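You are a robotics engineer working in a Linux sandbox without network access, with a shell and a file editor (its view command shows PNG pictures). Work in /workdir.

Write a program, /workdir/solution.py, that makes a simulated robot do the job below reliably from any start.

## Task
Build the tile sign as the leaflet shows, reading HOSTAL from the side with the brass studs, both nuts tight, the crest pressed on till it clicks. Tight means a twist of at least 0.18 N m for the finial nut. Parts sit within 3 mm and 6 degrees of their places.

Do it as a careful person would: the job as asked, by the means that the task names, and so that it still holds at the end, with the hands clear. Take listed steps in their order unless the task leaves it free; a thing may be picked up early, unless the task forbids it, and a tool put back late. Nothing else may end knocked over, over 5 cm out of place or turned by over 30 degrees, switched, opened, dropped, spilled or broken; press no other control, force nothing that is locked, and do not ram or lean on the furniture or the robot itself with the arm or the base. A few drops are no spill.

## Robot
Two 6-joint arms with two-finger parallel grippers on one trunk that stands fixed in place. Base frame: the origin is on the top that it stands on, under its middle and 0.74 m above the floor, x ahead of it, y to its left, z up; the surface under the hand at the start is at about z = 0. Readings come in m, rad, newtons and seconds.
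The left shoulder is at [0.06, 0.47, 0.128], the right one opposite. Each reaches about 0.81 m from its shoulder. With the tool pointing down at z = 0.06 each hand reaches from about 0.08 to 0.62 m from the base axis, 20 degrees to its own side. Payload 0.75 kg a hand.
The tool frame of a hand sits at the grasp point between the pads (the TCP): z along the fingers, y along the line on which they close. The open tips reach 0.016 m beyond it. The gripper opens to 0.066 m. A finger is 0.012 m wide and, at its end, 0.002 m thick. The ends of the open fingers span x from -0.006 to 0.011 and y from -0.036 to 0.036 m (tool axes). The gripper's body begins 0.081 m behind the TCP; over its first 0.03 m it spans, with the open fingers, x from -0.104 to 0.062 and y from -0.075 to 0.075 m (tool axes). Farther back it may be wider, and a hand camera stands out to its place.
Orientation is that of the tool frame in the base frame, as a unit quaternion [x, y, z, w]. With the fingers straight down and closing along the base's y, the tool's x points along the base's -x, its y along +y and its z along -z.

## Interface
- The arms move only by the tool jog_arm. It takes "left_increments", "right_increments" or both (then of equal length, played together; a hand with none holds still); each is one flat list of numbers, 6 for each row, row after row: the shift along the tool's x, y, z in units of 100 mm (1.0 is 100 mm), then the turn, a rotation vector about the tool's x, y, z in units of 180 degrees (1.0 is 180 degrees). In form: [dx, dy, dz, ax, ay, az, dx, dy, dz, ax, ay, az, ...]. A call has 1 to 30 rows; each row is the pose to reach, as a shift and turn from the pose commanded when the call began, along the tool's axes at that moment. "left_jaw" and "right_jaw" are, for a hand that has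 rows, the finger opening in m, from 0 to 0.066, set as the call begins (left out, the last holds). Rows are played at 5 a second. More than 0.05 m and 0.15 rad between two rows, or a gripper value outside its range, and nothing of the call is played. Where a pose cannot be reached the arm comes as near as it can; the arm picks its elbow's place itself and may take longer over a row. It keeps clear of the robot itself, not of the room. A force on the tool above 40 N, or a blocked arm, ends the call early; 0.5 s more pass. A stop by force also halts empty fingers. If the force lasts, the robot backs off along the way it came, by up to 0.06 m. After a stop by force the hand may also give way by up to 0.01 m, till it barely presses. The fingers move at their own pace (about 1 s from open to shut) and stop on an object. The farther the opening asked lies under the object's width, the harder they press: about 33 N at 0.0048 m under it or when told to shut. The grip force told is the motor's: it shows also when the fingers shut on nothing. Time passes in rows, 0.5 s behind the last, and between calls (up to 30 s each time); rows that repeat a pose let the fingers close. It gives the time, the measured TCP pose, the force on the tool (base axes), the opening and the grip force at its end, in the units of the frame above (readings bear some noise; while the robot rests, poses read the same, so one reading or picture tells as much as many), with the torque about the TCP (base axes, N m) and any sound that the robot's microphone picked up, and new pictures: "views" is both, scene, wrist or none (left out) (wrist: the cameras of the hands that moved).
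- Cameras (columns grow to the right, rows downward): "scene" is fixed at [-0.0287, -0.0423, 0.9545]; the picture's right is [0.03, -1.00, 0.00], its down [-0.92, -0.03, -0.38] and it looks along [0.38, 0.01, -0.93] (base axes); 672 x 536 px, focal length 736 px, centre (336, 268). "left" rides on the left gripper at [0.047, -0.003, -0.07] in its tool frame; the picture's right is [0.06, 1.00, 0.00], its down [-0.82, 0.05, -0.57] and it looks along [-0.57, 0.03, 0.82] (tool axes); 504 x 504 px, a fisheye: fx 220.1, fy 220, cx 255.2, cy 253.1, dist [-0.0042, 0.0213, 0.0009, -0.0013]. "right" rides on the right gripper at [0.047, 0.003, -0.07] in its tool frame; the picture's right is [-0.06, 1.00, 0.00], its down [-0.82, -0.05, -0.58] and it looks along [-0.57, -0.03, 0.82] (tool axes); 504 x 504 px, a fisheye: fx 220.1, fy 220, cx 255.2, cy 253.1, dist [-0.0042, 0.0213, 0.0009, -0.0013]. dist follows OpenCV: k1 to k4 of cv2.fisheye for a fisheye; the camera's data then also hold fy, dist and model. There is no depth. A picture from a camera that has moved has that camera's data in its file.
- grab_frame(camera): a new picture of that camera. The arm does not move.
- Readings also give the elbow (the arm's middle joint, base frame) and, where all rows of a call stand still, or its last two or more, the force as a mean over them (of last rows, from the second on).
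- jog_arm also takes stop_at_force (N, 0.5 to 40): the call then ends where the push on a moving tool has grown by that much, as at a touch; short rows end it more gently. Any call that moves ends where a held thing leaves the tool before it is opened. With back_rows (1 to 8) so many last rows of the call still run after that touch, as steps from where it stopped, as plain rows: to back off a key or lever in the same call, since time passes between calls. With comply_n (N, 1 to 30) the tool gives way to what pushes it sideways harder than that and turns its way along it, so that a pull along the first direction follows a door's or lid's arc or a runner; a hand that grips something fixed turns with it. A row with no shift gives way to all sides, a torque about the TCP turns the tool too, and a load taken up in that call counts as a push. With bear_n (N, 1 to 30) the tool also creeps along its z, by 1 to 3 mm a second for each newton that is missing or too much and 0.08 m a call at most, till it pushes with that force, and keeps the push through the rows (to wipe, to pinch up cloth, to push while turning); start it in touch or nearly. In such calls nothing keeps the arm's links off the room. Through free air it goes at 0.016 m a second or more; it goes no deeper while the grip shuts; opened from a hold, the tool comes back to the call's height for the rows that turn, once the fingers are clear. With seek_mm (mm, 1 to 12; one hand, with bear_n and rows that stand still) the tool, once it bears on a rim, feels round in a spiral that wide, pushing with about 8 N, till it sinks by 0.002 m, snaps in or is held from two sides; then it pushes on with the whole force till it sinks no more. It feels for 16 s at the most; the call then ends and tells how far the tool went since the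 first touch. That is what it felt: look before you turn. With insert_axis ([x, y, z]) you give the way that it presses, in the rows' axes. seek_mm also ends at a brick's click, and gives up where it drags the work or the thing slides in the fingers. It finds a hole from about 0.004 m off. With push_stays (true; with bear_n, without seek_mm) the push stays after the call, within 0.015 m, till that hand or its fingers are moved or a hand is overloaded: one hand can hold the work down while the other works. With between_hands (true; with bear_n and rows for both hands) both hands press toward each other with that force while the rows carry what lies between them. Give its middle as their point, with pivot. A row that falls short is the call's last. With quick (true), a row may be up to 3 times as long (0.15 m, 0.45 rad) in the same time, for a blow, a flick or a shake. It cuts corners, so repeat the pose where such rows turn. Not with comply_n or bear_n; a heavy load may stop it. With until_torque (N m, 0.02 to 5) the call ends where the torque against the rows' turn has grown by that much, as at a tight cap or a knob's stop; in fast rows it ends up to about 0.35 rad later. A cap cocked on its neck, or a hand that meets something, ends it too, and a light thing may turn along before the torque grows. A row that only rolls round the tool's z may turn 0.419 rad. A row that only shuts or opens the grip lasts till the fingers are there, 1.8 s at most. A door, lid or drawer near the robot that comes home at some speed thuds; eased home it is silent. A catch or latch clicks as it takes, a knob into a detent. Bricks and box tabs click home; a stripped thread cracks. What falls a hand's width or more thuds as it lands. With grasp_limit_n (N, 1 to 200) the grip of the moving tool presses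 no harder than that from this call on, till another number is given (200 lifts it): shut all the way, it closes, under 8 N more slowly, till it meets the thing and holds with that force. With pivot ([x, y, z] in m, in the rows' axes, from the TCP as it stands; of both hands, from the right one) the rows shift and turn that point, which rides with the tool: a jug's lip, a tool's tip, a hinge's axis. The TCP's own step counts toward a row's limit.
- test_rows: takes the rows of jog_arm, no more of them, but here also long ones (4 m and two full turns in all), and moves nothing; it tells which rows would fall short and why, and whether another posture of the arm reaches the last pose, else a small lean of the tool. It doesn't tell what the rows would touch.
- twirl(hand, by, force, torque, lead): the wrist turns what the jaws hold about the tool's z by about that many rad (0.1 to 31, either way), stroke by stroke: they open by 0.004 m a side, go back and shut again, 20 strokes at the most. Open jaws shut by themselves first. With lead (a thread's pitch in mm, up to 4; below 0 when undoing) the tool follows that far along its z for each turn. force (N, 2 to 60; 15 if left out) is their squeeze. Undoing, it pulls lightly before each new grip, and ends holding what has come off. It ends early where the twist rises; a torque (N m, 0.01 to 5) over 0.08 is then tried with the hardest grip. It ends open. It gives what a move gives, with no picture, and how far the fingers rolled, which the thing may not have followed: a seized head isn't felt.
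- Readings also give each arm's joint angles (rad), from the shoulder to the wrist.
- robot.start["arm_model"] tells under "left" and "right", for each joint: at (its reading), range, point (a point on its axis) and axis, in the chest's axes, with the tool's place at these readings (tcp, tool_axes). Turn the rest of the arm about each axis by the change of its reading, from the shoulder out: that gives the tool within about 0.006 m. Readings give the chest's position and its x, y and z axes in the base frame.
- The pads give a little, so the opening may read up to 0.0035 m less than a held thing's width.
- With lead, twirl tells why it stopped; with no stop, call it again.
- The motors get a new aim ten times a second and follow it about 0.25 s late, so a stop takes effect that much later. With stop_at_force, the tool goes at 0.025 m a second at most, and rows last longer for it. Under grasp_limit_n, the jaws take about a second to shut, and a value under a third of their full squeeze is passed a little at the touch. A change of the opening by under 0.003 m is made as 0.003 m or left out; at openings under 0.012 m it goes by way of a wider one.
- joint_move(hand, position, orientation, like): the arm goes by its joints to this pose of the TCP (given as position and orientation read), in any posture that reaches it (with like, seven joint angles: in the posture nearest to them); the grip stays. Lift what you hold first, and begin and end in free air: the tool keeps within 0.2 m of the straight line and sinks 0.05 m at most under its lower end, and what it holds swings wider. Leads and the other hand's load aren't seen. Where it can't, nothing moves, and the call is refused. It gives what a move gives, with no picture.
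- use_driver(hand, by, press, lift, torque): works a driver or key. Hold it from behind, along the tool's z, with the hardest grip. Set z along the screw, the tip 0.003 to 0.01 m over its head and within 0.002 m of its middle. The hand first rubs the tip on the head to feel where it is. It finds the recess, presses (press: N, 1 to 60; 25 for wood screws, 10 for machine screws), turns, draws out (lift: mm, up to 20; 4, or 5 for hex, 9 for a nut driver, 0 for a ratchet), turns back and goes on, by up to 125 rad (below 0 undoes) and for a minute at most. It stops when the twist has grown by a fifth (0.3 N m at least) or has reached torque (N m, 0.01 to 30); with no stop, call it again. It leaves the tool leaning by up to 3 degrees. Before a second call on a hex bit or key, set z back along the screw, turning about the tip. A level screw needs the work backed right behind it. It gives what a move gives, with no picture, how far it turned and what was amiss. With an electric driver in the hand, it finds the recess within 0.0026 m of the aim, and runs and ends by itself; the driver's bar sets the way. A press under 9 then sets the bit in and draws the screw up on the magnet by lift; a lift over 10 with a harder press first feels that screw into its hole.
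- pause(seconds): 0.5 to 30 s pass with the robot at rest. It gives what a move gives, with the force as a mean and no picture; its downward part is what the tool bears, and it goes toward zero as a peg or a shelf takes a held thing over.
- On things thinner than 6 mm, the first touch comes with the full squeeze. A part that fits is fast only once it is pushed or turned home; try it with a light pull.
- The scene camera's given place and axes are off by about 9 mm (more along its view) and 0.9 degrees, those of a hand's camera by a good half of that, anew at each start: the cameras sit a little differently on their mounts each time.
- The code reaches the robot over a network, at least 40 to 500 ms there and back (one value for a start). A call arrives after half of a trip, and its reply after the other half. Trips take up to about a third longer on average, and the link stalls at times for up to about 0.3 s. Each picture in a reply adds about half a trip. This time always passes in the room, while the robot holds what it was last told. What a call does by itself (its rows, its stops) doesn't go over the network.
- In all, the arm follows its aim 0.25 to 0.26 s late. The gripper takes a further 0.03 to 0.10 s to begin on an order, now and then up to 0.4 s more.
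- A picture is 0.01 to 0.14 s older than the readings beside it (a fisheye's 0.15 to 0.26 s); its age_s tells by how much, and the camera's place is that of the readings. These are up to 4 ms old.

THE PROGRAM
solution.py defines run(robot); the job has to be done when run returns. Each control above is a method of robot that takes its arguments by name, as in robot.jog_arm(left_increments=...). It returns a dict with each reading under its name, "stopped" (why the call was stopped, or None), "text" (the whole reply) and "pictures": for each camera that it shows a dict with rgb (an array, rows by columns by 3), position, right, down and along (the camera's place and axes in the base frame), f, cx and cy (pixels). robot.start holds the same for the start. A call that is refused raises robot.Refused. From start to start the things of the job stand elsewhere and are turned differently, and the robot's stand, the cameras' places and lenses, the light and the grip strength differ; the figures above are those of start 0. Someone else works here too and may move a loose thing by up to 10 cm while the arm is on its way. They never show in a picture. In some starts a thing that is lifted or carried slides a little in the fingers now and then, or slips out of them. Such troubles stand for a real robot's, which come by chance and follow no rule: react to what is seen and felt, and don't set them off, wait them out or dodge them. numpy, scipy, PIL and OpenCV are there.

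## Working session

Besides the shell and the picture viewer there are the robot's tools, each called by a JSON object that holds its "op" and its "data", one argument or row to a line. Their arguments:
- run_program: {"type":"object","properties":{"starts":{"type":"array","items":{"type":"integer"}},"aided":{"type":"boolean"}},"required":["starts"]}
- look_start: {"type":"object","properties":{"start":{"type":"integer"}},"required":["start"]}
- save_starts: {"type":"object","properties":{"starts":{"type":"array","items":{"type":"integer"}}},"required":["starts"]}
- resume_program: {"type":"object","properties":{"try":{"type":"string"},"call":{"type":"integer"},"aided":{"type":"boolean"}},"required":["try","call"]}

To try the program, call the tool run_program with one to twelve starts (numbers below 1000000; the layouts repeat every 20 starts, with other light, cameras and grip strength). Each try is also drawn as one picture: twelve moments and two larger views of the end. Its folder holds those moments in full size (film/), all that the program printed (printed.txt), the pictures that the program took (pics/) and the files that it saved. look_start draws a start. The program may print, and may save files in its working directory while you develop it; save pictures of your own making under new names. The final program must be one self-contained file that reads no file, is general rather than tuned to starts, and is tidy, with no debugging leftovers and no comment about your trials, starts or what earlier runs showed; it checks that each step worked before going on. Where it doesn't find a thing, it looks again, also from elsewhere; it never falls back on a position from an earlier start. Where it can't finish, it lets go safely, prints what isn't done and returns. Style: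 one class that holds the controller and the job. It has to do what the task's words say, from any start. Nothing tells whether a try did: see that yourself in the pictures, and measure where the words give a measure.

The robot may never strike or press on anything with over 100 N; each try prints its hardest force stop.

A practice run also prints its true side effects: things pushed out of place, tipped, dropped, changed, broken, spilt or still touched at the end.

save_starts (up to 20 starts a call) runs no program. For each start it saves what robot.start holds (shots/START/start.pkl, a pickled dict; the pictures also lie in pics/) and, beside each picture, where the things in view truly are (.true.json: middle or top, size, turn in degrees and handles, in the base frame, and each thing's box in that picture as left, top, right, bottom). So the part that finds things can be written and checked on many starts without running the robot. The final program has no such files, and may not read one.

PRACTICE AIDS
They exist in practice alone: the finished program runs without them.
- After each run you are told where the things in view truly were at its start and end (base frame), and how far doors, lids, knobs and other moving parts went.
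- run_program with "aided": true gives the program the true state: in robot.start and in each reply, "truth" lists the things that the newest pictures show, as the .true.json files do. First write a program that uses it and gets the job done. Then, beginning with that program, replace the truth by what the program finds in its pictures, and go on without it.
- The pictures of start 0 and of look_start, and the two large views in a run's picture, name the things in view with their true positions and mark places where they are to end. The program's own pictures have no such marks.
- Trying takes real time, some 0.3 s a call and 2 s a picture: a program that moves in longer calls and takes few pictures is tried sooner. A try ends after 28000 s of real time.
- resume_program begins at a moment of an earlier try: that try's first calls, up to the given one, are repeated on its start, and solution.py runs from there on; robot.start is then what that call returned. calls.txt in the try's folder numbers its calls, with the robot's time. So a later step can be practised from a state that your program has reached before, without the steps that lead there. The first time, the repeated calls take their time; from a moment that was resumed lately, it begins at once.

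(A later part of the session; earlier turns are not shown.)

View /workdir/v/a.jpg

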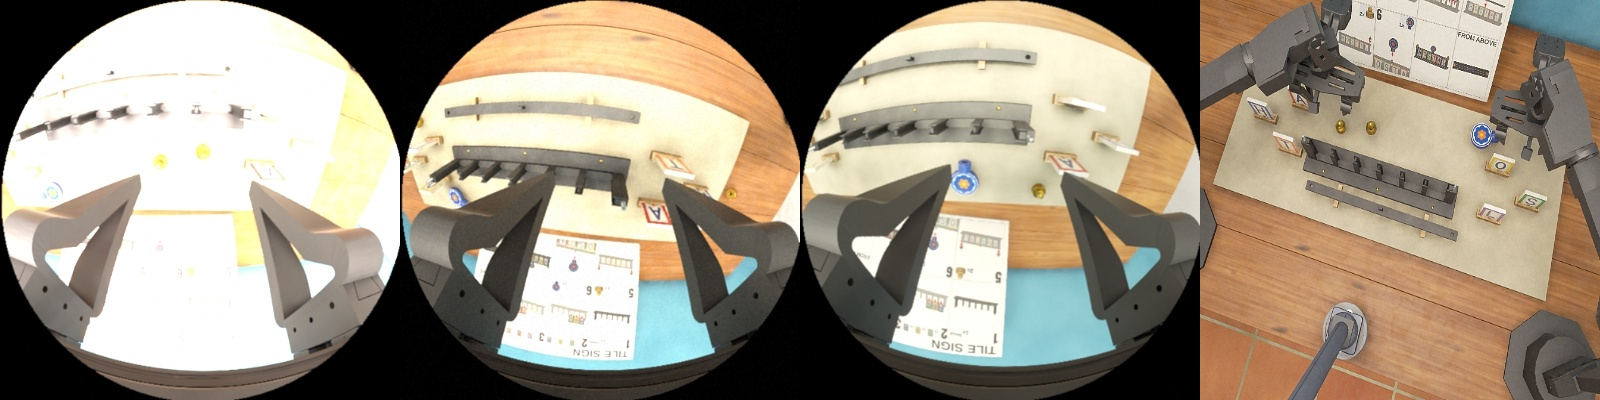

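```bash
cd /workdir && cmp solution.py final_050.py && echo same && wc -l solution.py && python3 -m py_compile solution.py && grep -nE "open\(|pickle|json|imwrite|truth|np\.save|np\.load|TODO|debug|DEBUG" solution.py; grep -nE "^class |^def |^import |^from " solution.py; grep -nE "#" solution.py | head -80
```

```text
same
1931 solution.py
8:import contextlib
9:import functools
10:import heapq
11:import itertools
12:from types import SimpleNamespace as Record
14:import cv2
15:import numpy as np
16:from scipy.spatial import ConvexHull
17:from scipy.spatial.transform import Rotation
33:def unit(vectors):
37:def pose(position=(0, 0, 0), rotation=np.eye(3)):
45:def turn(axis, angle=1.0):
51:def tipped(axis, *degrees):
55:def inverse(frame):
60:def apply(frame, points):
65:def nudge(frame, step):
70:def difference(frame, start):
77:def tool_pose(position, along, across):
84:def project(lens, points):
92:def sight_lines(lens, pixels):
101:def distortion(lens, angle):
117:def read_pose(reply, hand):
121:def links(shoulder, joints):
129:def joints_for(shoulder, tool):
144:def evenly(shoulder, path, pace):
153:def strain(joints):
190:def solid(corners, paint, faces=(), outlined=True):
220:def box(x, y, z, paint, **options):
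224:def iron(x, y, z, **options):
228:def lathe(profile, paint, at=(0, 0, 0), axis=2, sides=24, **options):
237:def ball(radius, paint, at, sides=12):
242:def shape(*solids):
258:def distance(body, points):
264:def gap(body, frame, points):
271:def board_shape():
279:def leaflet_shape():
284:def stand_shape():
299:def bar_shape():
306:def tile_shape(letter):
313:def tile_print(letter):
322:def nut_shape():
328:def crest_shape():
338:def robot_shape(shoulders):
348:def hand_shape(opening_mm):
372:def cast(scene, eye, directions):
397:def shaded(paint, upward):
401:def sample(image, pixels):
407:def tint(colour):
414:def misfit(tints, paint):
423:def search_edges(image, free, edges, reach):
451:def pinches(point, along, across, width, depth, cost, final, aside=3):
460:def slanted(axis, degrees):
465:def tile_grasps():
477:def bar_grasps():
485:def nut_grasps():
493:def crest_grasps():
504:class SignBuilder:
1930:def run(robot):
21:TIGHT = 0.335    # N m, as read at the wrist with its friction; a nut needs 0.18
22:STROKE = 2.75   # the last joint's angle at either end of a stroke on a nut
24:WIDE, NARROW = 0.018, 0.008   # how much wider than a thing the fingers open, as a rule and at the least
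25:GRAZE = 0.002                 # how far short of a grasp the fingertips may be stopped by what lies below
26:SHORT = 0.006                 # how far above the board a thing may be let go if the fingers reach below it
27:DRAG = 0.02                   # how far the fingers trail their aim when they slide a thing along
31:# ---------------------------------------------------------------------------------- geometry
107:# -------------------------------------------------------------------------------------- arms
113:FRICTION = np.array([5, 11.5, 6, 1.5, 1.5, 4.5]) / 1000   # how far each joint trails its command
114:STIFFNESS = np.array([100, 220, 215, 70, 85, 22])         # N m for each radian beyond that
160:# ------------------------------------------------------------------------------------ shapes
177:BAR_RESTS = -105   # the middle of the bar's two rests, along the board's x
181:LETTERS = dict(   # centre lines on a tile's face, from its lower left corner
364:# The fingers' outline in the hand's own camera: ends (x, y from the inner face, z) and span used.
370:# ---------------------------------------------------------------------------------- pictures
449:# ------------------------------------------------------------------------------------ grasps
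514:        self.doubt = np.zeros((0, 0))   # covariance of all that the filter estimates
541:    # ------------------------------------------------------------------------ what is believed
671:    # --------------------------------------------------------------------------------- seeing
912:    # -------------------------------------------------------------------------------- finding
1125:    # --------------------------------------------------------------------------------- moving
1282:    # ------------------------------------------------------------------------------- planning
1423:    # ------------------------------------------------------------------------------- surveying
1488:    # ------------------------------------------------------------------------------- handling
1681:    # -------------------------------------------------------------------------------- fitting
1867:    # -------------------------------------------------------------------------------- the job
```

```bash
cd /workdir && ls runs | tail -14 && for d in runs/050_*; do echo "== $d"; cat $d/printed.txt | head -12; done
```

```text
049_start347
049_start348
050_start349
050_start350
050_start351
050_start352
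050_start353
050_start354
050_start355
050_start356
050_start357
050_start358
050_start359
050_start366
== runs/050_start349
The sign is built.
== runs/050_start350
The sign is built.
== runs/050_start351
The sign is built.
== runs/050_start352
crest: the crest slipped out of the fingers
The sign is built.
== runs/050_start353
The sign is built.
== runs/050_start354
bar: the bar slipped out of the fingers
The sign is built.
== runs/050_start355
The sign is built.
== runs/050_start356
The sign is built.
== runs/050_start357
first nut: the first nut is not where it was seen
crest: the crest slipped out of the fingers
The sign is built.
== runs/050_start358
The sign is built.
== runs/050_start359
Stopped, as the board was not found. Not fitted: H, O, S, T, A, L, bar, first nut, second nut, crest.
== runs/050_start366
H: a pose is out of the left arm's reach
The sign is built.
```

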